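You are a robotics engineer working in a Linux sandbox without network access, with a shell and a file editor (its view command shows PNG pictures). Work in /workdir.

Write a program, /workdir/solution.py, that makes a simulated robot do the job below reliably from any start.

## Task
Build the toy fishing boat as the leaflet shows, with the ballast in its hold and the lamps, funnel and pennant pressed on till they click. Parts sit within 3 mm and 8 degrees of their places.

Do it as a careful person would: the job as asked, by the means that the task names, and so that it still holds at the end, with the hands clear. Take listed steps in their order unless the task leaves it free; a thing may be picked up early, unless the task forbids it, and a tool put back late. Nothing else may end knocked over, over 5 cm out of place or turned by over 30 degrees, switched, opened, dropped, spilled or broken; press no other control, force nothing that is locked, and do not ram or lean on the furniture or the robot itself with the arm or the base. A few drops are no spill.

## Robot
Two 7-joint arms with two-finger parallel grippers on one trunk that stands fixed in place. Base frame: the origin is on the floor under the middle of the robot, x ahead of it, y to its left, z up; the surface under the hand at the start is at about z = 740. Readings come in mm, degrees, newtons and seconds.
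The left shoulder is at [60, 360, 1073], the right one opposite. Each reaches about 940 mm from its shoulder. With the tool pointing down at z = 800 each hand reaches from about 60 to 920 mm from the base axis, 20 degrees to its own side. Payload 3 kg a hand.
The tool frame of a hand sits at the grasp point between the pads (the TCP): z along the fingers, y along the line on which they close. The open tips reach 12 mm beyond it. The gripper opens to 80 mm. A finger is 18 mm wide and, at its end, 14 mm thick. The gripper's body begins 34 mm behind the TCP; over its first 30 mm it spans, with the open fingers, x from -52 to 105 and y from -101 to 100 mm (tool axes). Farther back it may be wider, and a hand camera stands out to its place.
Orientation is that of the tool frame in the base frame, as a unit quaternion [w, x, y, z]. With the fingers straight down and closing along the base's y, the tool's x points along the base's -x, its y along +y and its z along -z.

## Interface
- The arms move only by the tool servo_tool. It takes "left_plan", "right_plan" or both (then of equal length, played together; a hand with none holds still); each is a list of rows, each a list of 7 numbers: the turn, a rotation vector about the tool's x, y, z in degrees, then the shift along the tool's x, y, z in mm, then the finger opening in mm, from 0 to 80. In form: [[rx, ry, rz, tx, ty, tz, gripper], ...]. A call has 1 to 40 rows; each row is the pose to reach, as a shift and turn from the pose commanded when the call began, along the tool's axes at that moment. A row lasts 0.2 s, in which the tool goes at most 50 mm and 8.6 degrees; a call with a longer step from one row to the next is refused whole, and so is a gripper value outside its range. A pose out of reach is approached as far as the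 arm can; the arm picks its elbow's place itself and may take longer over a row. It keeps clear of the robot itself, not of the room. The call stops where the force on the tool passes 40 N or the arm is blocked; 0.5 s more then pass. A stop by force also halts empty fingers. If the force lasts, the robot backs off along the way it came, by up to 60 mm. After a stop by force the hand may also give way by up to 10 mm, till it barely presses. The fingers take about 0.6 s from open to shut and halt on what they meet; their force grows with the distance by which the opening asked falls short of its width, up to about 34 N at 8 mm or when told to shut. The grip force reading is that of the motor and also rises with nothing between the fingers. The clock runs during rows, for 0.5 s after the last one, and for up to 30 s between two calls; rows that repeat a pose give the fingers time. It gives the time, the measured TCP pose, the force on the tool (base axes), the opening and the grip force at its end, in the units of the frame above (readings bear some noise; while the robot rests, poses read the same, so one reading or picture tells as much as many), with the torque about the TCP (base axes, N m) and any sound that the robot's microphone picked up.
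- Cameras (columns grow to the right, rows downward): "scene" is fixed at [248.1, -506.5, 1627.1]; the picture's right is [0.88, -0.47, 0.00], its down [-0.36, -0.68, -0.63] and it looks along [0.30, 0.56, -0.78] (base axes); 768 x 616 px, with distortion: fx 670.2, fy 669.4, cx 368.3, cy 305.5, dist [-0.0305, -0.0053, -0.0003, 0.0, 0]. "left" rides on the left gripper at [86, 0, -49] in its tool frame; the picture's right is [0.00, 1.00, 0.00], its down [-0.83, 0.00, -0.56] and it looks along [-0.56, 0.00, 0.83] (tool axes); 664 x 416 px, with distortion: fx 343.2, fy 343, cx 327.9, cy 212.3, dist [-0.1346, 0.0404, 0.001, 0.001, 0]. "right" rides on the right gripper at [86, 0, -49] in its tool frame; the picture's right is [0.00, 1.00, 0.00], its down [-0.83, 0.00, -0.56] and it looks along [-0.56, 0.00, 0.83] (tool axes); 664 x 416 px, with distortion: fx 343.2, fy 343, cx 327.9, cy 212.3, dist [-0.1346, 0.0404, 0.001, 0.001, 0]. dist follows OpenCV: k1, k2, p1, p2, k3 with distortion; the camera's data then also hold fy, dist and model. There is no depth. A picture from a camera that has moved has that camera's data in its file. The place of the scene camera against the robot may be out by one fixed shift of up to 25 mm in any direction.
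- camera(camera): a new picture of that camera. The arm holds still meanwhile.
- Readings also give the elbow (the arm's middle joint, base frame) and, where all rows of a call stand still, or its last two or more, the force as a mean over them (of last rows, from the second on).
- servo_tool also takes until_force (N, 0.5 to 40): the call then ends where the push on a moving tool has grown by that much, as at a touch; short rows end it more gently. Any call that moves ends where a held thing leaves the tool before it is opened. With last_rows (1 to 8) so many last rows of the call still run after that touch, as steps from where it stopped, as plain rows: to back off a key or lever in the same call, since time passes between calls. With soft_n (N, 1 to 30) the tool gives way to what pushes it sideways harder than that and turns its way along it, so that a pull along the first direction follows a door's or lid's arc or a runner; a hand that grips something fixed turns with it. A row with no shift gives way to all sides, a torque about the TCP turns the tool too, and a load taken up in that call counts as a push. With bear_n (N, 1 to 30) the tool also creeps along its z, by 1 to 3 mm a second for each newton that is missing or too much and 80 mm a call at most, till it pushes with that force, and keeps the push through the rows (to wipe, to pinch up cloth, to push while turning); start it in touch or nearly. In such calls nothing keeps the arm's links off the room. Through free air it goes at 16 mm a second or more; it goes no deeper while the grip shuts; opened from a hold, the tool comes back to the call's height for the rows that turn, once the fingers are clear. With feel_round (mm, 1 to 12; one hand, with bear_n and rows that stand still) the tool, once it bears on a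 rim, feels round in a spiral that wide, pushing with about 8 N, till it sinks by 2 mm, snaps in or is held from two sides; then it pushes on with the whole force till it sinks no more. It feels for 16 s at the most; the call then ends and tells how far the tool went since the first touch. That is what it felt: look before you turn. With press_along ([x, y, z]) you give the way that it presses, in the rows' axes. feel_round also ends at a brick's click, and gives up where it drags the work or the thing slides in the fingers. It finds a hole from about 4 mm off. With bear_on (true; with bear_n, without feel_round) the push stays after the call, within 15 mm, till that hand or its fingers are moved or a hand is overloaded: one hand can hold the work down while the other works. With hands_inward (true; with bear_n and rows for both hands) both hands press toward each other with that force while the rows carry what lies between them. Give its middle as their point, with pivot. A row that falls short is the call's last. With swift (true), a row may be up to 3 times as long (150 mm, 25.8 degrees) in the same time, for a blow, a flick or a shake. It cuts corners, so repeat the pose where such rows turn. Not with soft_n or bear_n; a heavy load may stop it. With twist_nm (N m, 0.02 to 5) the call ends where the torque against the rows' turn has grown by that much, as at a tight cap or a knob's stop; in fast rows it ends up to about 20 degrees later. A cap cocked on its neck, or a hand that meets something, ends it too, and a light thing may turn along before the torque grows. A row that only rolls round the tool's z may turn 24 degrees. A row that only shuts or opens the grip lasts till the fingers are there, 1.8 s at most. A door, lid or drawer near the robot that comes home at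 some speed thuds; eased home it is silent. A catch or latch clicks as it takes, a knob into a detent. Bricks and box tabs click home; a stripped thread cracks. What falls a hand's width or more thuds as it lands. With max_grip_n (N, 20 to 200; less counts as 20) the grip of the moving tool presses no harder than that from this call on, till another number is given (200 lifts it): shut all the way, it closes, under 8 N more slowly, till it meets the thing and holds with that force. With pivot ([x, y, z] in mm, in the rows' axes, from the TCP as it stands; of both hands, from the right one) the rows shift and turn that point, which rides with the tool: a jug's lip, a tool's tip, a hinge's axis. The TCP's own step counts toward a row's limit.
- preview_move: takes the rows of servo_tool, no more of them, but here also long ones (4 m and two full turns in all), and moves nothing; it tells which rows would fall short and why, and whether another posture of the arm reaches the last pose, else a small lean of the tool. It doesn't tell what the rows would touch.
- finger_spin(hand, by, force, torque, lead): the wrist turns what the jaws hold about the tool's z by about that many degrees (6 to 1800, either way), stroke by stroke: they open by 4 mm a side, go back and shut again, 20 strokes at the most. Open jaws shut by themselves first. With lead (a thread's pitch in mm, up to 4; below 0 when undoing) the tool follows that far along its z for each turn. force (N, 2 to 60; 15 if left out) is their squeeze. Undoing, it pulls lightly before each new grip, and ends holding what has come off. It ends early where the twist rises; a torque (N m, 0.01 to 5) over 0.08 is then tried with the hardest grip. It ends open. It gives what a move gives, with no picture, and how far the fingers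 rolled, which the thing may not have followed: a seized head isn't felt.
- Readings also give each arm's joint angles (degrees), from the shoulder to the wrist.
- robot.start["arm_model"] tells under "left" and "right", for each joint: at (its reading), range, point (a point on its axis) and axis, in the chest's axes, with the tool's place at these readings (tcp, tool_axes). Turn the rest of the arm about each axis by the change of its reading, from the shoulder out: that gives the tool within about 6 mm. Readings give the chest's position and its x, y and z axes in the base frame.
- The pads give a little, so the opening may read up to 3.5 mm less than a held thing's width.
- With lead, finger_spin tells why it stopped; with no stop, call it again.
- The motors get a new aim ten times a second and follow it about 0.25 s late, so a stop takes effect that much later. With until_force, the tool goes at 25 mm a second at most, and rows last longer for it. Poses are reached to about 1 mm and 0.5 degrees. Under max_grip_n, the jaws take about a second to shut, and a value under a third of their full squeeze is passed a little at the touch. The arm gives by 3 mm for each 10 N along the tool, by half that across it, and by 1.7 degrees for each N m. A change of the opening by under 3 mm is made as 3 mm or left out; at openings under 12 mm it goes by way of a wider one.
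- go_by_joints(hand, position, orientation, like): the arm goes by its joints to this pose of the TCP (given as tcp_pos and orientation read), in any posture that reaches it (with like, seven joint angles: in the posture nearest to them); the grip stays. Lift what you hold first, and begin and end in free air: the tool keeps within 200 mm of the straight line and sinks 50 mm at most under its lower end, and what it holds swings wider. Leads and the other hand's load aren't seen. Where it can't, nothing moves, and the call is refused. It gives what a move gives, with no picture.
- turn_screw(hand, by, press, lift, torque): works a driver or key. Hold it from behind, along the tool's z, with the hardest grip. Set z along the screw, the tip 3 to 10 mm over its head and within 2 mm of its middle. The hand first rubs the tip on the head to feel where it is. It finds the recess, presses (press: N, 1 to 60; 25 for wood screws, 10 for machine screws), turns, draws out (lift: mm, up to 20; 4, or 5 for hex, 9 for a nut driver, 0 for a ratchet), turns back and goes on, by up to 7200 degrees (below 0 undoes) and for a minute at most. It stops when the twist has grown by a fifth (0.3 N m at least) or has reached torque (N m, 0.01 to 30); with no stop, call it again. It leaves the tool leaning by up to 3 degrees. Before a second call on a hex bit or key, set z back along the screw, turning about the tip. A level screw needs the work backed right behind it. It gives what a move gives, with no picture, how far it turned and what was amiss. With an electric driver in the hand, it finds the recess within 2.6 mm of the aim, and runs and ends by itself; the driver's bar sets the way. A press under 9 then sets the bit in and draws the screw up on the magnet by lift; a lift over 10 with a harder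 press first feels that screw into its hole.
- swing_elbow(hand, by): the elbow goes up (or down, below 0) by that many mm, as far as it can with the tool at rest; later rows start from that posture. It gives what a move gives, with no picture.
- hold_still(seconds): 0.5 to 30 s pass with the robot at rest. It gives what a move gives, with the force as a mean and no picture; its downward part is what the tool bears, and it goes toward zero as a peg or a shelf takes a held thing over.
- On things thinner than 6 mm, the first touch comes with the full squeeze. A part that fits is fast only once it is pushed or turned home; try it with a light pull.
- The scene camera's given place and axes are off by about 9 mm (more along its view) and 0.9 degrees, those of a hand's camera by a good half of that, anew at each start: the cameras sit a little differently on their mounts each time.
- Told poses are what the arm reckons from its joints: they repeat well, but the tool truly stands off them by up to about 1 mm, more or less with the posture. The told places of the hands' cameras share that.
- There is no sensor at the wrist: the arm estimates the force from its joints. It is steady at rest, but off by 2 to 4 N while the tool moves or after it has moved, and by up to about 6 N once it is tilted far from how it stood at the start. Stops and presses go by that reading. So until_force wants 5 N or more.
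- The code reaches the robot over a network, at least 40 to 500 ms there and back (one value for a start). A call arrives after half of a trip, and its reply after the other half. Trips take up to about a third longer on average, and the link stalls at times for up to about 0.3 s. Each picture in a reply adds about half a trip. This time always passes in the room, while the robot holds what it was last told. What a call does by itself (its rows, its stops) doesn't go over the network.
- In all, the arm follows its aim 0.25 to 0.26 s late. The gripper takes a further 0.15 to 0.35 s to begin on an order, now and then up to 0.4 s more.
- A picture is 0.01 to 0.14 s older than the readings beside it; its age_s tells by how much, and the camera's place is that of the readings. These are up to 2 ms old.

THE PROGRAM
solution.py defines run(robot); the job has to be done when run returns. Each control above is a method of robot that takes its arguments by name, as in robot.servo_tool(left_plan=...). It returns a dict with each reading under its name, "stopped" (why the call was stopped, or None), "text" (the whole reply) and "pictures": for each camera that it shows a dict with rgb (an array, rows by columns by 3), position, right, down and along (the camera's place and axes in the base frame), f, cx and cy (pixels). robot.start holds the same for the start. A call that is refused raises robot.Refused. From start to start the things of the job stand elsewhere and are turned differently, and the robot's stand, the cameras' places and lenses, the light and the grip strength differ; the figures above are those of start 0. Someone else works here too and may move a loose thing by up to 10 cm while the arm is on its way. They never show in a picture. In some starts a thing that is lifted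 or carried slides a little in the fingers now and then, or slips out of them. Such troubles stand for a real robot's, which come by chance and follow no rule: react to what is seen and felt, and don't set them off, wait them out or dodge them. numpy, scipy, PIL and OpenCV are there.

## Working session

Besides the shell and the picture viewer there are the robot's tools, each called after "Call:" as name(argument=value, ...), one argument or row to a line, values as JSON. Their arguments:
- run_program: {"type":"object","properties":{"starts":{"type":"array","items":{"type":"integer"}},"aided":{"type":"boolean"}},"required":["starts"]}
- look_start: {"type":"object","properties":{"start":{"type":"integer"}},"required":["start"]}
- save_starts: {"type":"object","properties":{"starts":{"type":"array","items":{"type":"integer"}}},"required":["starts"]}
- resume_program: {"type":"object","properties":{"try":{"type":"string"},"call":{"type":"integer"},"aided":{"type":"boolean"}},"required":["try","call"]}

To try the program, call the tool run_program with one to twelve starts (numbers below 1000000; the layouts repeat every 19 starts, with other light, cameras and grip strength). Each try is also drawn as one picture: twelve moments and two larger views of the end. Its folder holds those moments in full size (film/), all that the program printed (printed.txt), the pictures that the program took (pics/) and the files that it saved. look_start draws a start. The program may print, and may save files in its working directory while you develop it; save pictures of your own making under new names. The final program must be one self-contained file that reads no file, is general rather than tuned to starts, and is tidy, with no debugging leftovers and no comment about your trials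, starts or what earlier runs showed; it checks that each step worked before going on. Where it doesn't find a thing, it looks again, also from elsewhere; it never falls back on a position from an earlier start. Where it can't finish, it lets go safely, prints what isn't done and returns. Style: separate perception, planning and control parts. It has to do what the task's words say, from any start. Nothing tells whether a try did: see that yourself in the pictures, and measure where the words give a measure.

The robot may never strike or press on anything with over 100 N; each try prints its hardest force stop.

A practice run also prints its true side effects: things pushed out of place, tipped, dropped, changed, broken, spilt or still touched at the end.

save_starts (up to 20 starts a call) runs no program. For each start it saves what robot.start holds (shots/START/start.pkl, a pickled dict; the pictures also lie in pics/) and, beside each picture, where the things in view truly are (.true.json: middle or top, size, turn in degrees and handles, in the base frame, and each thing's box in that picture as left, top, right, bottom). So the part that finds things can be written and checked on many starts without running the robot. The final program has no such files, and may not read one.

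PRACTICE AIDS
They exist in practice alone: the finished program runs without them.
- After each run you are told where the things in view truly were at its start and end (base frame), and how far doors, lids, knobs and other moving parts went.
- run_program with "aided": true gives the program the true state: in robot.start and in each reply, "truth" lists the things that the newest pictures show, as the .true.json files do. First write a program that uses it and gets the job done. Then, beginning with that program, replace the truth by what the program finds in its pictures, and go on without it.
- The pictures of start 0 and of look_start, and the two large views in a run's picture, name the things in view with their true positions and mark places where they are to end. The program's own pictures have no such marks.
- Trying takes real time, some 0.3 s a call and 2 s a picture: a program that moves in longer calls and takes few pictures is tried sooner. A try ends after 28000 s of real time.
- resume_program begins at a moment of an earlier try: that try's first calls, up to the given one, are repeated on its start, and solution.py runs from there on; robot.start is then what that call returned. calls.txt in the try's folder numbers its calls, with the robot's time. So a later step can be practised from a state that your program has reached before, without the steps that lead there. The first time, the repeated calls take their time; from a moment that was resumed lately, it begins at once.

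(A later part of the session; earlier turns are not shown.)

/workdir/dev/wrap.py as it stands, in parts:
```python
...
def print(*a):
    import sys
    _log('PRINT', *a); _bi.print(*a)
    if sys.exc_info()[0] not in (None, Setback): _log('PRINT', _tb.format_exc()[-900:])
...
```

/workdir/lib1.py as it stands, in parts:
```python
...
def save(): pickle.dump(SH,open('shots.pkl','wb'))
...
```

```bash
cd /workdir; cat src/4_planning.py
```

```text
# ======================================================================================
# Planning
# ======================================================================================

SIDES = {'left': 1, 'right': -1}
FAR_LOOK, NEAR_LOOK = 105.0, 35.0   # how far from a part the hand stops to look at it
GAPS = (14.0, 8.0, 3.6)         # how much wider than a part the fingers open, if there is room
STEEP_TILTS = (-33, -29, -24, 40, 46, 51)   # of the hand, to take a part that is to be turned upright
# Balls around the forearm: how far each lies behind and beside the wrist, and its radius.
FOREARM = ((0, -5, 58), (0, 40, 62), (0, 82, 60), (55, 90, 45), (110, 80, 45), (160, 55, 52), (210, 15, 64),
           (260, 0, 64), (320, 0, 64), (380, 0, 64))
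# Where to try for a seat, one after another, along the tool's x and y. The camera tells x less well.
PECKS = ((0, 0), (0, 0), (0.8, 0), (-0.8, 0), (0, 0.7), (0, -0.7), (1.6, 0), (-1.6, 0),
         (0.9, 0.8), (-0.9, -0.8), (0.9, -0.8), (-0.9, 0.8), (2.4, 0), (-2.4, 0))


class Kinematics:
    """One arm's joints, from the robot's model of it."""

    def __init__(self, model, chest):
        self.at, self.limits = np.array(model['at']), np.array(model['range']).T
        self.points, self.axes = apply(chest, model['point']), unit(np.array(model['axis']) @ chest[:3, :3].T)
        self.tool = chest @ pose(model['tcp'], np.array(model['tool_axes']).T)
        self.natural = np.array([0.0, 10, 0, 115, 0, 60, -45])

    def forward(self, joints):
        """For each row of joint angles: the tool's pose, and each joint's point and axis."""
        frames, points, axes = np.tile(np.eye(4), (len(joints), 1, 1)), [], []
        for point, axis, angles in zip(self.points, self.axes, np.radians(joints - self.at).T[..., None, None]):
            points.append(frames[:, :3, :3] @ point + frames[:, :3, 3])
            axes.append(frames[:, :3, :3] @ axis)
            screw = np.zeros((4, 4))
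            screw[:3, :3] = [[0, -axis[2], axis[1]], [axis[2], 0, -axis[0]], [-axis[1], axis[0], 0]]
            screw[:3, 3] = -screw[:3, :3] @ point
            frames = frames @ (np.eye(4) + np.sin(angles) * screw + (1 - np.cos(angles)) * (screw @ screw))
        return frames @ self.tool, np.stack(points, 1), np.stack(axes, 1)

    def step(self, joints, goals, eagerness):
        """Joint angles nearer to the goals, and how far off they were."""
        tools, points, axes = self.forward(joints)
        swing = turn_of(goals[:, :3, :3] @ tools[:, :3, :3].swapaxes(1, 2))
        error = np.c_[(goals[:, :3, 3] - tools[:, :3, 3]) / 5, swing]
        levers = np.concatenate([np.radians(np.cross(axes, tools[:, None, :3, 3] - points)) / 5, axes], 2)
        eager = levers * eagerness[:, None]
        change = (eager @ np.linalg.solve(levers.swapaxes(1, 2) @ eager + 0.002 * np.eye(6), error[..., None]))[..., 0]
        return joints + change / np.maximum(1, abs(change[:, :6]).max(1, keepdims=True) / 25), norm(error, axis=1)

    def strain(self, joints, daring=False):
        """A cost for being near the joints' limits, the stretched arm and the straight wrist; inf if too near."""
        low, high = np.maximum(self.limits[0] + 5, [-999, -999, -999, 25, -999, 14, -999]), self.limits[1] - 5
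        room = np.minimum(joints - low, high - joints)
        nearness = np.maximum(1 - room / [20, 15, 20, 25, 30, 15, 25], 0)
        allowed = (room > -np.array([1, 2, 1, 6, 1, 2, 1]) * daring).all(1)
        return np.where(allowed, 4 * (nearness ** 2).sum(1) + 8 * (room.min(1) < 0), np.inf)

    def solve(self, goals, daring=False):
        """Natural postures for the tool's poses, and their strain."""
        joints = np.tile(self.natural, (len(goals), 1))
        for _ in range(20):
            joints, error = self.step(joints, goals, np.array([1, 1, 0.5, 1, 1, 1, 20]))
            joints[:, 3:] = np.clip(joints[:, 3:], [8, -170, 5, -999], [178, 170, 180, 999])
        joints[:, 6] = self.natural[6] + wrap(joints[:, 6] - self.natural[6])
        return joints, np.where(error < 0.5, self.strain(joints, daring), np.inf)

    def follow(self, path, joints):
        """The postures that the arm goes through on a path; None if it can't, or if its wrist would flip."""
        postures = [np.array(joints, float)]
        for tool in path:
            joints = postures[-1][None]
            for _ in range(3):
                joints, error = self.step(joints, tool[None], np.array([1, 1, 1, 1, 1, 1, 2]))
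            if error[0] > 1 or joints[0, 5] < min(8, postures[0][5] - 1):
                return None
            postures.append(joints[0])
        return np.array(postures[1:])

    def balls(self, joints):
        """Balls that cover forearm and wrist, as rows of middle and radius. The forearm bulges toward the other arm."""
        tools, points, axes = self.forward(joints)
        wrist, flange = points[:, 5], tools[:, :3, 3] - 207 * tools[:, :3, 2]
        along, inward = axes[:, 4:6].swapaxes(0, 1) * np.sign(self.axes[0, 2])
        middles = [(wrist - back * along + aside * inward, radius) for back, aside, radius in FOREARM]
        middles += [(points[:, 3], 75), ((wrist + flange) / 2, 52)]
        middles += [(tools[:, :3, 3] - back * tools[:, :3, 2], 50) for back in (125, 165, 207, 260)]
        return np.vstack([np.c_[middle, np.full(len(middle), radius)] for middle, radius in middles])


def hand_boxes(shut, opened):
    """The hand's half at y > 0, its fingers swept between two openings: ranges of x, y and z, and room to keep."""
    a, b = shut / 2, opened / 2
    fingers = [(-9, 9, a, b + 14, 7, 12, 0.6), (-9, 9, a, b + 14, -8, 7, 0.8), (-9, 9, a + 2, b + 20, -18, -8, 1.2),
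               (-10, 10, a + 8, b + 26, -34, -18, 1.5)]
    body = [(-19, 19, -1, 101, -62, -34, 2.5), (-22, 22, -1, 101, -105, -62, 3), (-32, 32, -1, 92, -147, -105, 5),
            (-52, -19, -1, 17, -80, -45, 3)]
    camera = [(20, 82, -1, 6, -95, -66, 4), (73, 96, -1, 15, -80, -48.5, 3), (96, 106, -1, 15, -74, -59, 4)]
    return np.array(fingers + body + camera)


class Surroundings:
    """Tells how much room there is between the robot and a cloud of obstacles over the table."""
    PLENTY = 25.0

    def __init__(self, obstacles, caution=1.0):
        self.points, self.extra, self.caution = obstacles[:, :3], obstacles[:, 3] * caution, caution
        self.tree = cKDTree(self.points)

    def for_hand(self, tool, shut, opened):
        """The room of each of the hand's boxes."""
        boxes = hand_boxes(shut, opened)
        middles, halves = (boxes[:, 1:6:2] + boxes[:, 0:6:2]) / 2, (boxes[:, 1:6:2] - boxes[:, 0:6:2]) / 2
        near = np.array(self.tree.query_ball_point(apply(tool, (0, 0, -70)), 150, return_sorted=False), int)
        local = (self.points[near] - tool[:3, 3]) @ tool[:3, :3]
        local[:, 1] = abs(local[:, 1])
        close = (local[:, 2] < 12 + self.PLENTY) & (local[:, 0] > -85) & ((local[:, 1] < 50) | (abs(local[:, 0]) < 60))
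        gaps = norm(np.maximum(abs(local[close, None] - middles) - halves, 0), axis=2) - self.extra[near[close], None]
        up = np.array([tool[2, 0], -abs(tool[2, 1]), tool[2, 2]])
        heights = tool[2, 3] + middles @ up - halves @ abs(up) - TABLE_Z
        return np.minimum((gaps - boxes[:, 6]).min(0, initial=self.PLENTY), heights - boxes[:, 6])

    def for_balls(self, balls):
        distances, nearest = self.tree.query(balls[:, :3], distance_upper_bound=balls[:, 3].max() + 2 * self.PLENTY)
        gaps = np.minimum(distances - np.r_[self.extra, 0][nearest], balls[:, 2] - TABLE_Z) - balls[:, 3]
        return gaps.min(initial=self.PLENTY)


@dataclass(eq=False)
class Move:
    """One pick and put."""
    side: str
    part: Part
    grip: Grip
    span: float                 # the part's width between the fingers before they turn it
    hold: np.ndarray            # the part's pose in the tool's frame
    start: np.ndarray           # the part's poses before and after
    cost: float
    goal: np.ndarray = None
    final: bool = False
    gripped: np.ndarray = None  # the hold as it was when the fingers shut
    standoff: float = FAR_LOOK  # where the way down to the pick begins

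    @property
    def pick(self):
        return self.start @ inv(self.hold)

    @property
    def put(self):
        return self.goal @ inv(self.hold)

    def over(self, height, offset=(0, 0)):
        """The tool's pose with the part so far from its goal along its own z, and offset along the tool's x and y."""
        return self.goal @ pose(height * UP) @ inv(self.hold) @ pose((*offset, 0))

    @property
    def carry(self):
        """The tool's poses between which the part is carried."""
        return (raised(self.pick, 34 if self.part.name == 'mast' else 20),
                self.over(self.part.lead + 22) if self.final else raised(self.put, 20))

    @property
    def load(self):
        return apply(self.hold, self.part.shape.cloud[::7])

    @cached_property
    def approach(self):
        """Poses that the hand passes near the pick, or near the put once that is chosen: the nearest first."""
        if self.goal is None:
            distances = (0, 12, NEAR_LOOK, 0.67 * self.standoff, self.standoff)
            return [backed(self.pick, distance) for distance in distances]
        heights = np.linspace(0, 50 + self.part.lead * self.final, 5)
        return [backed(self.put, distance) for distance in (0, 20, 50)] + [raised(self.put, h) for h in heights[1:]]


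def elbow_swing(joints):
    """How far the elbow is swung out of the upright plane through shoulder and wrist, as a sine."""
    return abs(np.sin(np.radians(joints[..., 1])) * np.sin(np.radians(joints[..., 2])))


def backed(tool, distance):
    return tool @ pose((0, 0, -distance))


def upright(placed):
    return bool(placed[2, 2] > 0.85)


def differs(part, a, b):
    """Whether two poses of a part are so far apart that a plan for one won't do for the other."""
    shift = norm(apply(a, part.shape.middle) - apply(b, part.shape.middle))
    return shift > 8 or norm(turn_of(a @ inv(b))) > 10


def centred(hold, grip):
    """The hold once the fingers have pushed the part to their middle."""
    return pose((0, -apply(hold, grip.point)[1], 0)) @ hold


def looking_at(point, yaw, tilt, distance):
    """The tool's pose from which its camera sees a point straight ahead."""
    return pose(point, aim(yaw, tilt)) @ pose(-apply(CAMERA_MOUNT, (0, 0, distance)))


def closing_lines(grip, placed, fine):
    """The lines on which the fingers may shut at a grip, both ways round, if they are level enough."""
    axis = placed[:3, :3] @ (grip.across or grip.around)
    if grip.across:
        lines = [axis, -axis]
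    else:
        first = placed[:3, 0] if abs(axis[2]) > 0.99 else unit(np.cross(axis, UP))
        lines = [turn(angle * axis) @ first for angle in np.arange(0, 360, 7.5 if fine else 15)]
    return [line for line in lines if abs(line[2]) < 0.65]


def picks(part, placed, tilts, skews=(0,), rises=(0,), asides=(0,), fine=False):
    """The ways to take a part where it rests. Fingers that come askew turn it a little as they shut."""
    bottom = max(apply(placed, part.shape.corners)[:, 2].min(), TABLE_Z)
    for rank, grip in enumerate(part.grips):
        point, lines = apply(placed, grip.point), closing_lines(grip, placed, fine)
        floors = [(UP, point[2] - bottom)] + [(placed[:3, 2], grip.point[2] - grip.floor)] * upright(placed)
        all_round = not grip.across and abs(placed[2, :3] @ grip.around) > 0.9
        for line, tilt, skew, rise, aside in product(lines, tilts, (0,) if all_round else skews, rises, asides):
            up = unit(UP - line * line[2])
            axes = np.array([np.cross(up, line), line, -up]).T @ rot('y', tilt)
            tips = (9, (grip.width + GAPS[1]) / 2 + 14, 12)
            lift = rise + max(0, *((1.5 + abs(normal @ axes) @ tips - room) / (normal @ up) for normal, room in floors))
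            skew /= 2 if grip.across else 1
            offset = lift * up + aside * np.cross(up, line)
            on_pads = abs(offset @ axes[:, 2]) < 10 and abs(offset @ axes[:, 0]) < 7.2
            if on_pads and (fine or not (aside and all_round)):
                start = pose(point, rot('z', skew)) @ pose(-point) @ placed
                hold = inv(pose(point + offset, axes)) @ placed
                span = (grip.width + 18 * np.sin(np.radians(abs(skew)))) / np.cos(np.radians(skew))
                cost = 0.3 * rank + 5 * abs(line[2]) + abs(skew) / 8 + rise / 3 + abs(aside) / 3
                yield from ((Move(side, part, grip, span, hold, start, cost), tilt) for side in SIDES)


def split(tool):
    """A tool pose as place, lean from straight down (a rotation vector) and yaw."""
    lean = unit(np.cross(-UP, tool[:3, 2])) * angle_between(-UP, tool[:3, 2])
    return np.r_[tool[:3, 3], lean, heading((turn(-lean) @ tool[:3, :3] @ DOWN)[:, 0])]


def through(stations, step=30.0):
    """Tool poses along straight legs between stations, which are given as split() gives them."""
    path = []
    for a, b in zip(stations, stations[1:]):
        rows = int(np.ceil(max(norm((b - a)[:3]) / step, (norm((b - a)[3:6]) + abs(b[6] - a[6])) / 7)))
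        path += [pose(v[:3], turn(v[3:6]) @ aim(v[6])) for v in np.linspace(a, b, rows + 1)[1:]]
    return path


def ways(first, last, shoulder, low):
    """Lists of stations between two, the lowest first. Low ways keep near the table till they have to climb."""
    def station(place, height, turned):
        return np.r_[place[:2], height, turned[3:]]

    def over_ends(height, pull):
        return [station(end[:2] + pull * unit(shoulder[:2] - end[:2]), height, end) for end in (first, last)]

    top, distance = max(first[2], last[2]), norm((first - last)[:2])
    for rise, stop in product((0, 25), (80, 130, 190)) if low and last[2] > first[2] + 25 else ():
        foot = last + (first - last) * min(stop / max(distance, 1), 1)
        yield [first, station(first, first[2] + rise, first), station(foot, first[2] + rise, last),
               station(foot, top + rise, last), station(last, top + rise, last), last]
    for rise, pull in ((0, 0), (20, 0), (40, 0), (70, 0), (35, 70), (110, 0), (80, 130), (150, 70), (200, 150)):
        yield [first, *over_ends(top + rise, pull), last]
    for rise, pull in ((15, 0), (60, 0), (120, 0), (120, 100)):
        tops = over_ends(top + rise, pull)
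        yield [first, tops[0], *(end * (1, 1, 1, 0, 0, 0, 1) for end in tops), tops[1], last]
    for height, pull in product(np.arange(min(first[2], last[2]), top - 20, 45), (0, 90)):
        yield [first, *over_ends(height, pull), last]


@dataclass
class Route:
    path: list
    room: float
    within_limits: bool     # whether the joints keep well within their limits
    elbow_up: bool

    @property
    def easy(self):
        return self.within_limits and self.elbow_up


class Planner:
    """Chooses how to move a part, and the hand's way through the air."""

    def __init__(self, kinematics, scene):
        self.kinematics, self.scene = kinematics, scene
        self.parked = {side: self.parked_arm(side) for side in SIDES}
        self.failures = []      # the parts, sides and tool poses of picks and puts that have not worked

    @staticmethod
    def parking(side):
        return pose((420, 430 * SIDES[side], 1180), aim(0))

    @staticmethod
    def twisted(joints):
        return elbow_swing(joints) > 0.2 or abs(joints[2]) > 50 or abs(joints[4]) > 110 or joints[5] < 5

    @staticmethod
    def overlooks(side, round_number):
        """Tool poses from which the camera sees this side's half of the table, other ones in each of three rounds."""
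        places = {'left': ((430, 350), (690, 350), (670, 130), (430, 110)),
                  'right': ((430, -280), (690, -280), (660, -60), (430, -20))}
        dx, dy, yaw, tilt = ((0, 0, 0, 15), (-20, 90, 25, 5), (10, 30, -35, 20))[round_number % 3]
        return [pose((x + dx, y + dy * SIDES[side], 1070), aim(yaw * SIDES[side], tilt)) for x, y in places[side]]

    def hull_views(self, side):
        return self.reachable(side, [looking_at(self.scene.hull[:3, 3], yaw * SIDES[side], tilt, 250)
                                     for yaw, tilt in ((45, -10), (-90, 0), (-170, 30))], np.inf)

    def views_around(self, side, point):
        """A few tool poses from which the camera sees the table around a point: from above and from two sides."""
        angles = (((25, 10, -5), (0, -60, 60)), ((0, 15, -15), (-70, -110, -40)), ((0, 15, -15), (70, 110, 40)))
        return [tool for tilts, yaws in angles
                for tool in self.reachable(side, [looking_at(np.r_[point[:2], TABLE_Z], yaw, tilt, 330)
                                                  for tilt, yaw in product(tilts, yaws)], 5)[:1]]

    def reachable(self, side, tools, most_strain):
        room, strains = self.surroundings(side), self.kinematics[side].solve(np.array(tools))[1]
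        return [tool for tool, strain in zip(tools, strains)
                if strain < most_strain and room.for_hand(tool, 0, 80).min() > 15]

    def parked_arm(self, side):
        """Points around this arm as it stands when it is parked."""
        kinematics = self.kinematics[side]
        tools, points, _ = kinematics.forward(kinematics.solve(self.parking(side)[None])[0])
        bends = [*points[0, 1:6:2], backed(tools[0], 70)[:3, 3]]
        spine = np.vstack([np.linspace(a, b, 8) for a, b in zip(bends, bends[1:])])
        around = unit(np.array([way for way in product((-1, 0, 1), repeat=3) if any(way)], float))
        return (spine[:, None] + 112 * around).reshape(-1, 3)

    def surroundings(self, side, without=None, caution=1.0):
        other = self.parked['left' if side == 'right' else 'right']
        return Surroundings(np.r_[self.scene.obstacles(without), np.c_[other, np.zeros(len(other))]], caution)

    def next_move(self, part):
        """The move that fits the part, or else the first of those that make that possible."""
        for caution in (1.0, 0.3):
            rooms = {side: self.surroundings(side, part.shape, caution) for side in SIDES}
            move = self.first_move(part, self.scene.loose[part], rooms)
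            if move:
                return move
        return None

    def first_move(self, part, placed, rooms, may_shift=True):
        """Fits an upright part and stands up a lying one; shifts it first where that is much the easier way."""
        ready = upright(placed) or part.name == 'mast'
        best = self.completed((self.fittings if ready else self.erections)(part, placed, rooms), rooms)
        if may_shift and (best is None or best.cost > (10 if upright(placed) else 18)):
            shift = self.completed(self.shifts(part, placed, rooms), rooms)
            if shift and (best is None or shift.cost < best.cost):
                return shift
        return best

    def completed(self, moves, rooms):
        """The best of the first few moves, with the cost of what has to follow it."""
        best = None
        for move in islice(moves, 8):
            if best and best.cost < move.cost + (9 if upright(move.goal) else 15):
                break
            if not self.has_ways(move, rooms[move.side]):
                continue
            if move.final:
                return move
            after = self.first_move(move.part, move.part.settled(move.goal), rooms, False)
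            if after and (best is None or move.cost + after.cost + 2 < best.cost):
                best = replace(move, cost=move.cost + after.cost + 2)
        return best

    def has_ways(self, move, room):
        """Whether the hand can get from its parking place to the pick, and with the part to the put."""
        parking, (lifted, arrived) = self.parking(move.side), move.carry
        parked, picking = self.kinematics[move.side].solve(np.array([parking, lifted]))[0]
        legs = ((parking, parked, backed(move.pick, move.standoff), move.span + GAPS[0], None),
                (lifted, picking, arrived, move.span, move.load))
        routes = (self.route(move.side, *leg, room) for leg in legs)
        return all(route and (route.within_limits or room.caution < 1) for route in routes)

    def fittings(self, part, placed, rooms):
        yaws = np.arange(0, 360, 360 / (part.turns or 24))
        goals = [(self.scene.seat(part) @ pose(axes=rot('z', yaw)), 0) for yaw in yaws]
        takes = picks(part, placed, (0, 12, -12, 24, -24) if upright(placed) else STEEP_TILTS, rises=(0, 3))
        moves = [replace(move, final=True, cost=move.cost + abs(tilt) / 9) for move, tilt in takes]
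        return self.cheapest(moves, lambda move: goals, rooms)

    def erections(self, part, placed, rooms):
        """Moves that stand a lying part up, or lay an inverted one down: the fingers turn it, and it drops the rest."""
        spots, inverted = self.spots(part, placed), placed[2, 2] < -0.95

        def goals(move):
            erect = np.degrees(np.arctan2(move.hold[0, 2], -move.hold[2, 2]))
            erect -= np.sign(erect) * 90 * inverted
            shorts = np.arange(0, (12 if inverted else part.topple) + 1, 4)
            tilts = [(erect - np.sign(erect) * short, 4.4 * (short / part.topple) ** 2) for short in shorts]
            return [(raised(on_table(part, aim(yaw, tilt) @ move.hold[:3, :3], spot), 1.5), cost + detour)
                    for (tilt, cost), (spot, detour), yaw in product(tilts, spots, range(0, 360, 30))
                    if -34 < tilt < 53]

        moves = [move for move, _ in picks(part, placed, STEEP_TILTS) if abs(move.hold[1, 2]) < 0.2]
        return self.cheapest(moves, goals, rooms)

    def shifts(self, part, placed, rooms):
        """Moves that lay a part, as it rests, where it is easier to reach. The mast stands only in its block."""
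        goals, standoff = self.layings(part, placed), FAR_LOOK
        if rooms['left'].caution < 1:
            tilts, standoff = (*range(-32, 50, 8), -28, 28, 36), 55.0
            takes = picks(part, placed, tilts, range(-30, 31, 10), (0, 3, 6), (0, -5, 5), fine=True)
        else:
            takes = picks(part, placed, (0, 15, -15, 30, -30, 42), (0, -12, 12, -24, 24), asides=(0, -4, 4))
        moves = [replace(move, cost=move.cost + abs(tilt) / 12, standoff=standoff) for move, tilt in takes]
        return self.cheapest([] if part.name == 'mast' and upright(placed) else moves, lambda move: goals, rooms)

    def layings(self, part, placed):
        """Poses on the table in which the part has about the same side up as now, each with a cost."""
        axes = part.settled(placed)[:3, :3]
        return [(on_table(part, rot('z', yaw) @ axes, spot), detour)
                for (spot, detour), yaw in product(self.spots(part, placed), range(0, 360, 45))]

    def way_out(self, move, tool):
        """A move that puts a held part back on the table."""
        rooms = {move.side: self.surroundings(move.side, caution=0.3)}
        moves = [replace(move, goal=goal, cost=cost, final=False)
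                 for goal, cost in self.layings(move.part, tool @ move.hold)]
        return next(self.cheapest(moves, None, rooms), None)

    def spots(self, part, placed):
        """A few free places on the table that are in easy reach, each with a cost."""
        grid = np.array(list(product(range(380, 640, 35), self.scene.hull[1, 3] + np.arange(-420, 421, 35))))
        radius = norm(part.shape.corners[:, :2], axis=1).max()
        room = cKDTree(self.scene.obstacles(part.shape)[::3, :2]).query(grid)[0] - radius
        journey = norm(grid - placed[:2, 3], axis=1) + norm(grid - self.scene.seat(part)[:2, 3], axis=1)
        costs = journey / 400 + np.maximum(130 - room, 0) / 30 + np.maximum(430 - grid[:, 0], 0) / 60
        costs, chosen = np.where(room > 35, costs, np.inf), []
        while len(chosen) < 4 and costs.min() < np.inf:
            chosen.append((grid[costs.argmin()], costs.min()))
            costs[norm(grid - chosen[-1][0], axis=1) < 110] = np.inf
        return [(spot, cost - chosen[0][1]) for spot, cost in chosen]

    def cheapest(self, moves, goals, rooms):
        """Whole moves that the arms can make, the cheapest first; picks are given their goals as they come up."""
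        queue, order, expanded = [], count(), set()

        def enter(batch):
            for side, kinematics in self.kinematics.items():
                own = [move for move in batch if move.side == side]
                if own:
                    tools = np.array([move.approach[i] for move in own for i in (0, 2, -1)])
                    joints, strains = kinematics.solve(tools, daring=rooms[side].caution < 1)
                    strains = strains.reshape(-1, 3) @ (0.6, 0.15, 0.25)
                    for move, postures, strain in zip(own, joints.reshape(-1, 3, 7), strains):
                        heappush(queue, (move.cost + strain + self.misgivings(move), next(order), move, postures))

        enter(moves)
        while queue and queue[0][0] < np.inf:
            cost, _, move, postures = heappop(queue)
            spins = move.part.turns == 0 and upright(move.start)
            kind = (move.side, move.grip, tuple((move.hold[:3, 2] if spins else move.hold.ravel()).round(1)))
            if move.goal is None and kind in expanded:
                continue
            if postures is not None:
                heappush(queue, (cost + self.tightness(move, postures, rooms[move.side]), next(order), move, None))
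            elif move.goal is None:
                expanded.add(kind)
                enter([replace(move, goal=goal, cost=cost + extra) for goal, extra in goals(move)])
            else:
                yield replace(move, cost=cost)

    def misgivings(self, move):
        """A cost for reaching across to the other arm's side, and for what has failed before."""
        tool = move.approach[0]
        failed = sum(part is move.part and side == move.side and norm((tool - other)[:3, 3]) < 15
                     and norm(turn_of(tool @ inv(other))) < 25 for part, side, other in self.failures)
        return max(-SIDES[move.side] * tool[1, 3] - 120, 0) / 50 + 2.5 * failed

    def tightness(self, move, postures, room):
        """A cost for little room at the move's pick or put and on the way there; inf if there is none."""
        width, passed = move.grip.width, move.approach
        sunk = move.goal is not None and move.final and move.part.seat[2] < -10
        opened = move.span + (GAPS[2] if sunk or room.caution < 1 else GAPS[1])
        for_arm = room.for_balls(self.kinematics[move.side].balls(postures)) - 8 * room.caution
        least = np.r_[room.for_hand(passed[0], width, opened), for_arm]
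        for tool in passed[1:]:
            if least.min() > 0:
                least[:-1] = np.minimum(least[:-1], room.for_hand(tool, width, opened))
        if least.min() > 0 and move.goal is None:
            own = Surroundings(np.c_[apply(move.start, move.part.shape.cloud), np.zeros(len(move.part.shape.cloud))])
            least = least * min(own.for_hand(tool, width + 3, opened).min() > 0 for tool in passed[:3])
        if least.min() <= 0:
            return np.inf
        return 3 * max(1 - least[1:4].min() / 4, 0) ** 2 + 4 * max(1 - least[4:].min() / 10, 0) ** 2

    def opening(self, move, tool, width):
        """How wide the fingers may open around the part, with the tool at this pose."""
        room = self.surroundings(move.side, move.part.shape, 0.3)
        rooms = [np.min([room.for_hand(backed(tool, distance), width, width + gap)[:4] for distance in (0, 15, 35)], 0)
                 for gap in GAPS]
        free = (gap for gap, least in zip(GAPS, rooms) if (least > np.clip(rooms[-1] - 0.2, 0, gap / 10)).all())
        return min(80.0, width + next(free, GAPS[-1]))

    def arm_is_clear(self, side, joints, path):
        """Whether forearm and wrist keep off everything on a short path that begins in this posture."""
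        kinematics = self.kinematics[side]
        postures = kinematics.follow(path, joints)
        return postures is None or self.surroundings(side, caution=0.3).for_balls(kinematics.balls(postures)) > 0

    def route(self, side, start, joints, goal, opening, load=None, room=None):
        """A way through the air, as low as leaves room; None if there is none. load is a held part's points."""
        kinematics, room, found = self.kinematics[side], room or self.surroundings(side), []

        def room_at(tool):
            least = room.for_hand(tool, 0, opening).min()
            return least if load is None else min(least, room.for_balls(np.c_[apply(tool, load), np.zeros(len(load))]))

        wanted = min(18 if load is None else 11, room_at(start) - 1, room_at(goal) - 1)
        first, last = split(start), split(goal)
        short_way = wrap(last[6] - first[6])
        for winding in (short_way, short_way - 360 * np.sign(short_way)):
            last[6] = first[6] + winding
            for stations in ways(first, last, kinematics.points[0], low=load is not None):
                path = through(stations) or [goal]
                postures = kinematics.follow(path, joints)
                if postures is None:
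                    continue
                if not kinematics.limits[0, 6] < postures[-1, 6] < kinematics.limits[1, 6]:
                    break
                least = min([wanted, room.for_balls(kinematics.balls(postures))] + [room_at(tool) for tool in path])
                bent = postures[:, 3].min() > min(45, joints[3], postures[-1, 3]) - 5
                route = Route(path, least, bent and kinematics.strain(postures[len(path) // 4:]).max() < np.inf,
                              elbow_swing(postures).max() < 0.42)
                if least == wanted and route.easy:
                    return route
                if least > min(wanted - 1, 3):
                    found.append(route)
        return max(found, key=lambda route: (route.within_limits, route.room), default=None)
```

```bash
cd /workdir; cat src/5_control.py; cat dev/wrap.py; cat lg.sh
```

```text
# ======================================================================================
# Control
# ======================================================================================

TOUCH = 7.0     # the force at which a guarded move ends


class Setback(Exception):
    """A step has not worked; its part is to be looked for and tried again."""


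# A reckoning that pictures leave without data counts as a setback, too.
SETBACKS = (Setback, ValueError, IndexError)


def line(start, goal, step):
    """Tool poses along the straight way to a goal."""
    shift, swing = goal[:3, 3] - start[:3, 3], turn_of(goal @ inv(start))
    rows = int(np.ceil(max(norm(shift) / step, norm(swing) / min(7, step), 1)))
    return [pose(start[:3, 3] + share * shift, turn(share * swing) @ start[:3, :3])
            for share in np.arange(1, rows + 1) / rows]


class Arm:
    """One arm, with its gripper and its camera."""
    ROWS = 24

    def __init__(self, robot, side):
        self.robot, self.side, self.camera = robot, side, Camera()
        self.bias = np.zeros(3)     # the tool's place as pictures tell it, less its reading
        self.lag = np.zeros(3)      # the place that it is commanded to, less that where it is
        self.opening = 80.0
        self.held = None            # the move whose part is in the fingers
        self.clicked = False
        self.note(robot.start)

    @property
    def commanded(self):
        return pose(self.lag) @ self.tool

    def note(self, reply, aimed=None):
        w, x, y, z = reply[f'{self.side}_orientation']
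        self.reading = np.array(reply[f'{self.side}_tcp_pos'], float)
        self.tool = pose(self.reading + self.bias, Rotation.from_quat([x, y, z, w]).as_matrix())
        self.joints = np.array(reply[f'{self.side}_joint angles'], float)
        self.width, self.stopped = reply[f'{self.side}_width'], reply.get('stopped')
        short = np.zeros(3) if aimed is None or self.stopped else (aimed - self.tool)[:3, 3]
        self.lag = 0.7 * short * (norm(short) < 2)
        self.clicked |= any(word in row for row in reply.get('text', '').splitlines() if row.startswith('heard')
                            for word in ('snap', 'click'))

    def look(self):
        view = View(self.robot.camera(camera=self.side)['pictures'][self.side], self.camera, self.width)
        self.tool, self.bias = view.tool, view.tool[:3, 3] - self.reading
        return view

    def play(self, path, **options):
        """Takes the tool through the poses; tells whether it got to the last without a stop."""
        poses = [self.commanded] + path + path[-1:]
        for first in range(0, len(poses) - 1, self.ROWS):
            goals = np.array(poses[first + 1:first + 1 + self.ROWS])
            steps = inv(poses[first]) @ goals
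            rows = np.c_[turn_of(steps), steps[:, :3, 3], np.full(len(steps), self.opening)]
            try:
                self.note(self.robot.servo_tool(**{f'{self.side}_plan': rows.tolist()}, **options), goals[-1])
            except self.robot.Refused as refusal:
                raise Setback(f'a move was refused: {refusal}') from None
            if self.held and (self.width < self.held.grip.width - 4.5 or 'left the tool' in (self.stopped or '')):
                raise Setback('it has slipped out of the fingers')
            if not self.stopped and norm(self.tool[:3, 3] - goals[-1, :3, 3]) > 12:
                self.stopped = 'it fell short'
            if self.stopped:
                return False
        return True

    def follow(self, path):
        """Goes along a path that is meant to be free."""
        if not self.play(path):
            raise Setback(f'the {self.side} arm was stopped: {self.stopped}')

    def move(self, goal, step=25.0):
        self.follow(line(self.tool, goal, step))

    def feel(self, path, force=TOUCH):
        """Goes along a path till the tool meets something; tells whether it did."""
        return not self.play(path, until_force=force)

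    def feel_round(self, down):
        """Bears on a rim in this direction, and circles on it till the held part sinks."""
        self.play([self.commanded], bear_n=9, feel_round=3.5, press_along=(down @ self.tool[:3, :3]).tolist())

    def set_opening(self, opening):
        self.opening = float(np.clip(opening, 0, 80))
        self.play([self.commanded])

    def raise_elbow(self):
        try:
            self.note(self.robot.swing_elbow(hand=self.side, by=150))
        except self.robot.Refused as refusal:
            raise Setback(f'the elbow would not rise: {refusal}') from None

    def go_by_joints(self, goal, joints):
        """Goes to a pose high over the table, in the posture nearest to these joint angles."""
        x, y, z, w = Rotation.from_matrix(goal[:3, :3]).as_quat()
        with suppress(self.robot.Refused):
            self.note(self.robot.go_by_joints(hand=self.side, position=goal[:3, 3].tolist(),
                                              orientation=[w, x, y, z], like=joints.tolist()))




# ---- development wrapper (not part of the final file) ----
import pickle as _pickle, time as _time, traceback as _tb, builtins as _bi
np.set_printoptions(suppress=True, linewidth=220, precision=2)
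_S = dict(clock=0, calls=0, truth={}, pics=[], t0=_time.time())
def _log(*a):
    with open('log.txt', 'a') as f: _bi.print(f"{_S['calls']:4d} {_S['clock']:6.1f}", *a, file=f)
def print(*a):
    import sys
    _log('PRINT', *a); _bi.print(*a)
    if sys.exc_info()[0] not in (None, Setback): _log('PRINT', _tb.format_exc()[-900:])
def _yt(T): return f"{T[:3,3].round(1)} y{heading(-T[:3,0]):.0f} t{np.degrees(np.arcsin(T[2,0])):.0f}"
_NAMES={'ballast':'ballast weight','lifebuoy':'toy lifebuoy','funnel':'ship funnel','roof':'wheelhouse roof'}
def _err(part, T):
    t = _S['truth'].get(_NAMES.get(part.name, part.name))
    if not t: return ''
    return f"ERR {apply(T, part.shape.middle) - t['centre']} tilt {t['tilt']}/{angle_between(T[:3,2],UP):.0f} yaw {t['yaw']}/{heading(T[:3,0]):.0f}"
class _Robot:
    def __init__(s, r): s.r = r; s.start = r.start; s.Refused = r.Refused
    def __getattr__(s, name):
        def call(**kw):
            try: o = getattr(s.r, name)(**kw)
            except s.r.Refused as e:
                _log('REFUSED', name, e); raise
            _S['calls'] += 1; _S['clock'] = o.get('clock', _S['clock'])
            if name == 'camera':
                _S['truth'] = {t['name']: t for t in o.get('truth') or []}
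            else:
                side = kw.get('hand') or ('left' if 'left_plan' in kw else 'right')
                extra = [l[:110] for l in o['text'].split('\n') if not l.startswith(('left_', 'right_', 'chest', 'clock')) and 'joints allow' not in l]
                _log('  ', name[:5], side[0], len(kw.get(side + '_plan', ())), kw.get('until_force', 'feel' if 'feel_round' in kw else ''), o[side + '_tcp_pos'], 'F', o[side + '_force'], 'w', o[side + '_width'], 'q', np.round(o[side + '_joint angles']).astype(int), 'el', int(o[side + '_elbow'][1]), *extra)
            return o
        return call
def _hook(owner, name, after):
    f = owner[name] if isinstance(owner, dict) else getattr(owner, name)
    def g(*a, **k):
        t = _time.time(); r = f(*a, **k); m = after(r, *a, **k)
        if m is not None: _log(name, m, f'({_time.time() - t:.1f}s)')
        return r
    owner.__setitem__(name, g) if isinstance(owner, dict) else setattr(owner, name, g)
_G = globals()
_hook(Planner, 'next_move', lambda m, s, p: f"== {p.name} " + (f"{m.side} cost {m.cost:.1f} w{m.grip.width} {_yt(m.pick)} > {_yt(m.put)} final {m.final}" if m else 'NONE'))
_hook(Planner, 'route', lambda r, s, side, a, q, b, *x, **k: f"{side} to {_yt(b)} " + (f"rows {len(r.path)} top {max(t[2,3] for t in r.path):.0f} room {r.room:.0f} {'' if r.within_limits else 'STRAINED'} {'' if r.elbow_up else 'ELBOW'}" if r else 'NONE'))
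_hook(Scene, 'recognise', lambda r, s, p, v: f"{p.name} {r} {s.loose[p][:3,3]} {_err(p, s.loose[p])}")
_hook(Scene, 'note_loose', lambda r, s, p, g, *a: f"{p.name} {r} e{g.edges:.2f} c{g.colours:.2f} {g.pose[:3,3]} up {g.pose[2,2]:.1f}")
_hook(Scene, 'find_fallen', lambda r, s, p, v, *a: f"{p.name} {r} " + (f"{s.loose[p][:3,3]} up {s.loose[p][2,:3]} {_err(p, s.loose[p])}" if r else ''))
_hook(Scene, 'calibrate', lambda r, s, v: f"{r} {s.hull[:3,3]} {heading(s.hull[:3,0]):.2f} " + str([c.error for c in dict.fromkeys(x.camera for x in v)]))
_hook(Scene, 'track_boat', lambda r, s, v: f"{r} {s.hull[:3,3]} {heading(s.hull[:3,0]):.2f} ")
_hook(Scene, 'track_mast', lambda r, s, v: f"{r} {twist_of(s.fitted[s.mast])} {_S.get('fit', '')[:5]} {_err(s.mast, s.hull @ s.fitted[s.mast])} " + ''.join(_err(p, s.hull @ T) for p, T in s.fitted.items() if p.name == 'pennant'))
_hook(Scene, 'confirm', lambda r, s, p, T, v: f"{p.name} {r} {_S.get('fit', '')} {_err(p, T)}")
_hook(_G, 'fit', lambda r, sh, T, *a, **k: _S.update(fit=f"e{r[1]:.2f} off {twist_of(inv(T) @ r[0])}"))
_hook(_G, 'seating', lambda r, p, g, v, b: _S.update(fit=f'{r}'))
_hook(_G, 'find_in_hand', lambda r, p, g, h, v: f"{p.name} e{r.edges:.2f} G{_err(p, v.tool @ h)} change {r.pose[:3,3] - h[:3,3]} {turn_of(r.pose @ inv(h))} {_err(p, v.tool @ r.pose)}")
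_hook(_G, 'settle', lambda r, sh, g, v, b, c=None, reach=5, lean=0: f"e{r.edges:.2f} c{r.colours:.2f}" if reach == 2 else None)
_hook(Builder, 'insert', lambda r, s, arm, move, off: f"{move.part.name} {r} {(arm.tool @ move.hold)[:3, 3] - move.goal[:3, 3]}")
def _looked(v, arm):
    b = _S.get('builder'); sc = b.scene
    _S['pics'].append(dict(call=_S['calls'], side=arm.side, width=arm.width, error=arm.camera.error.copy(), cast=arm.camera.cast, truth=_S['truth'],
        hull=sc.fixed.get(HULL), block=sc.fixed.get(BLOCK), leaflet=sc.fixed.get(LEAFLET), loose={p.name: T for p, T in sc.loose.items()}, fitted={p.name: T for p, T in sc.fitted.items()}))
    return arm.side[0]
_hook(Arm, 'look', _looked)
_hook(Builder, '__init__', lambda r, s, robot: _S.update(builder=s))
_run = run
def run(robot):
    try: _run(_Robot(robot))
    except Exception:
        print(_tb.format_exc()[-1500:])
    finally:
        _pickle.dump(_S['pics'], open('pics.pkl', 'wb')); print(f"calls {_S['calls']} pictures {len(_S['pics'])} clock {_S['clock']} real {_time.time() - _S['t0']:.0f}")
def _op(r, s, move, tool, width):
    room = s.surroundings(move.side, move.part.shape, 0.3)
    return f"{move.part.name} gap {r - width:.1f} " + ' '.join(str(np.min([room.for_hand(backed(tool, d), width, width + g)[:4] for d in (0, 15, 35)], 0).round(1)) for g in GAPS)
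_hook(Planner, 'opening', _op)
#!/bin/bash
# lg.sh RUN [from] [to] [pattern to drop]
f=$(ls -d /workdir/runs/$1*/log.txt | head -1)
awk -v a=${2:-0} -v b=${3:-99999} '$1>=a && $1<=b' $f | grep -v -E "${4:-look [lr]|settle}" | sed -e 's/the force on the tool changed.*/FORCE/' -e 's/ ([0-9.]*s)$//' -e 's/  */ /g' | cut -c1-${W:-170}
```

```bash
cd /workdir; cat mont.py | head -40; python3 - <<'E'
from PIL import Image, ImageDraw
import glob,os
fs=[f for f in sorted(glob.glob('runs/040_start1010/pics/*.png')) if 50<=int(os.path.basename(f)[:3])<=125]
print(fs)
W,H=442,277
im=Image.new('RGB',(W*3,H*((len(fs)+2)//3)))
for i,f in enumerate(fs):
    a=Image.open(f).resize((W,H)); ImageDraw.Draw(a).text((4,4),os.path.basename(f),fill=(255,255,0)); im.paste(a,((i%3)*W,(i//3)*H))
im.save('v/m1010.png')
E
```

```text
import sys, cv2, numpy as np
def mont(files,out,cols=2,scale=1.0,crop=None):
    ims=[]
    for f in files:
        im=cv2.imread(f) if isinstance(f,str) else f
        if crop: im=im[crop[1]:crop[3],crop[0]:crop[2]]
        if scale!=1: im=cv2.resize(im,None,fx=scale,fy=scale,interpolation=cv2.INTER_AREA if scale<1 else cv2.INTER_CUBIC)
        ims.append(im)
    h=max(i.shape[0] for i in ims); w=max(i.shape[1] for i in ims)
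    rows=(len(ims)+cols-1)//cols
    M=np.zeros((rows*h,cols*w,3),np.uint8)
    for k,im in enumerate(ims):
        r,c=divmod(k,cols); M[r*h:r*h+im.shape[0],c*w:c*w+im.shape[1]]=im
    cv2.imwrite(out,M)
if __name__=='__main__':
    mont(sys.argv[4:],sys.argv[1],int(sys.argv[2]),float(sys.argv[3]))
['runs/040_start1010/pics/052_right.png', 'runs/040_start1010/pics/055_right.png', 'runs/040_start1010/pics/063_right.png', 'runs/040_start1010/pics/065_right.png', 'runs/040_start1010/pics/071_right.png', 'runs/040_start1010/pics/074_right.png', 'runs/040_start1010/pics/076_right.png', 'runs/040_start1010/pics/095_left.png', 'runs/040_start1010/pics/098_left.png', 'runs/040_start1010/pics/115_right.png', 'runs/040_start1010/pics/117_right.png', 'runs/040_start1010/pics/122_right.png', 'runs/040_start1010/pics/125_right.png']
```

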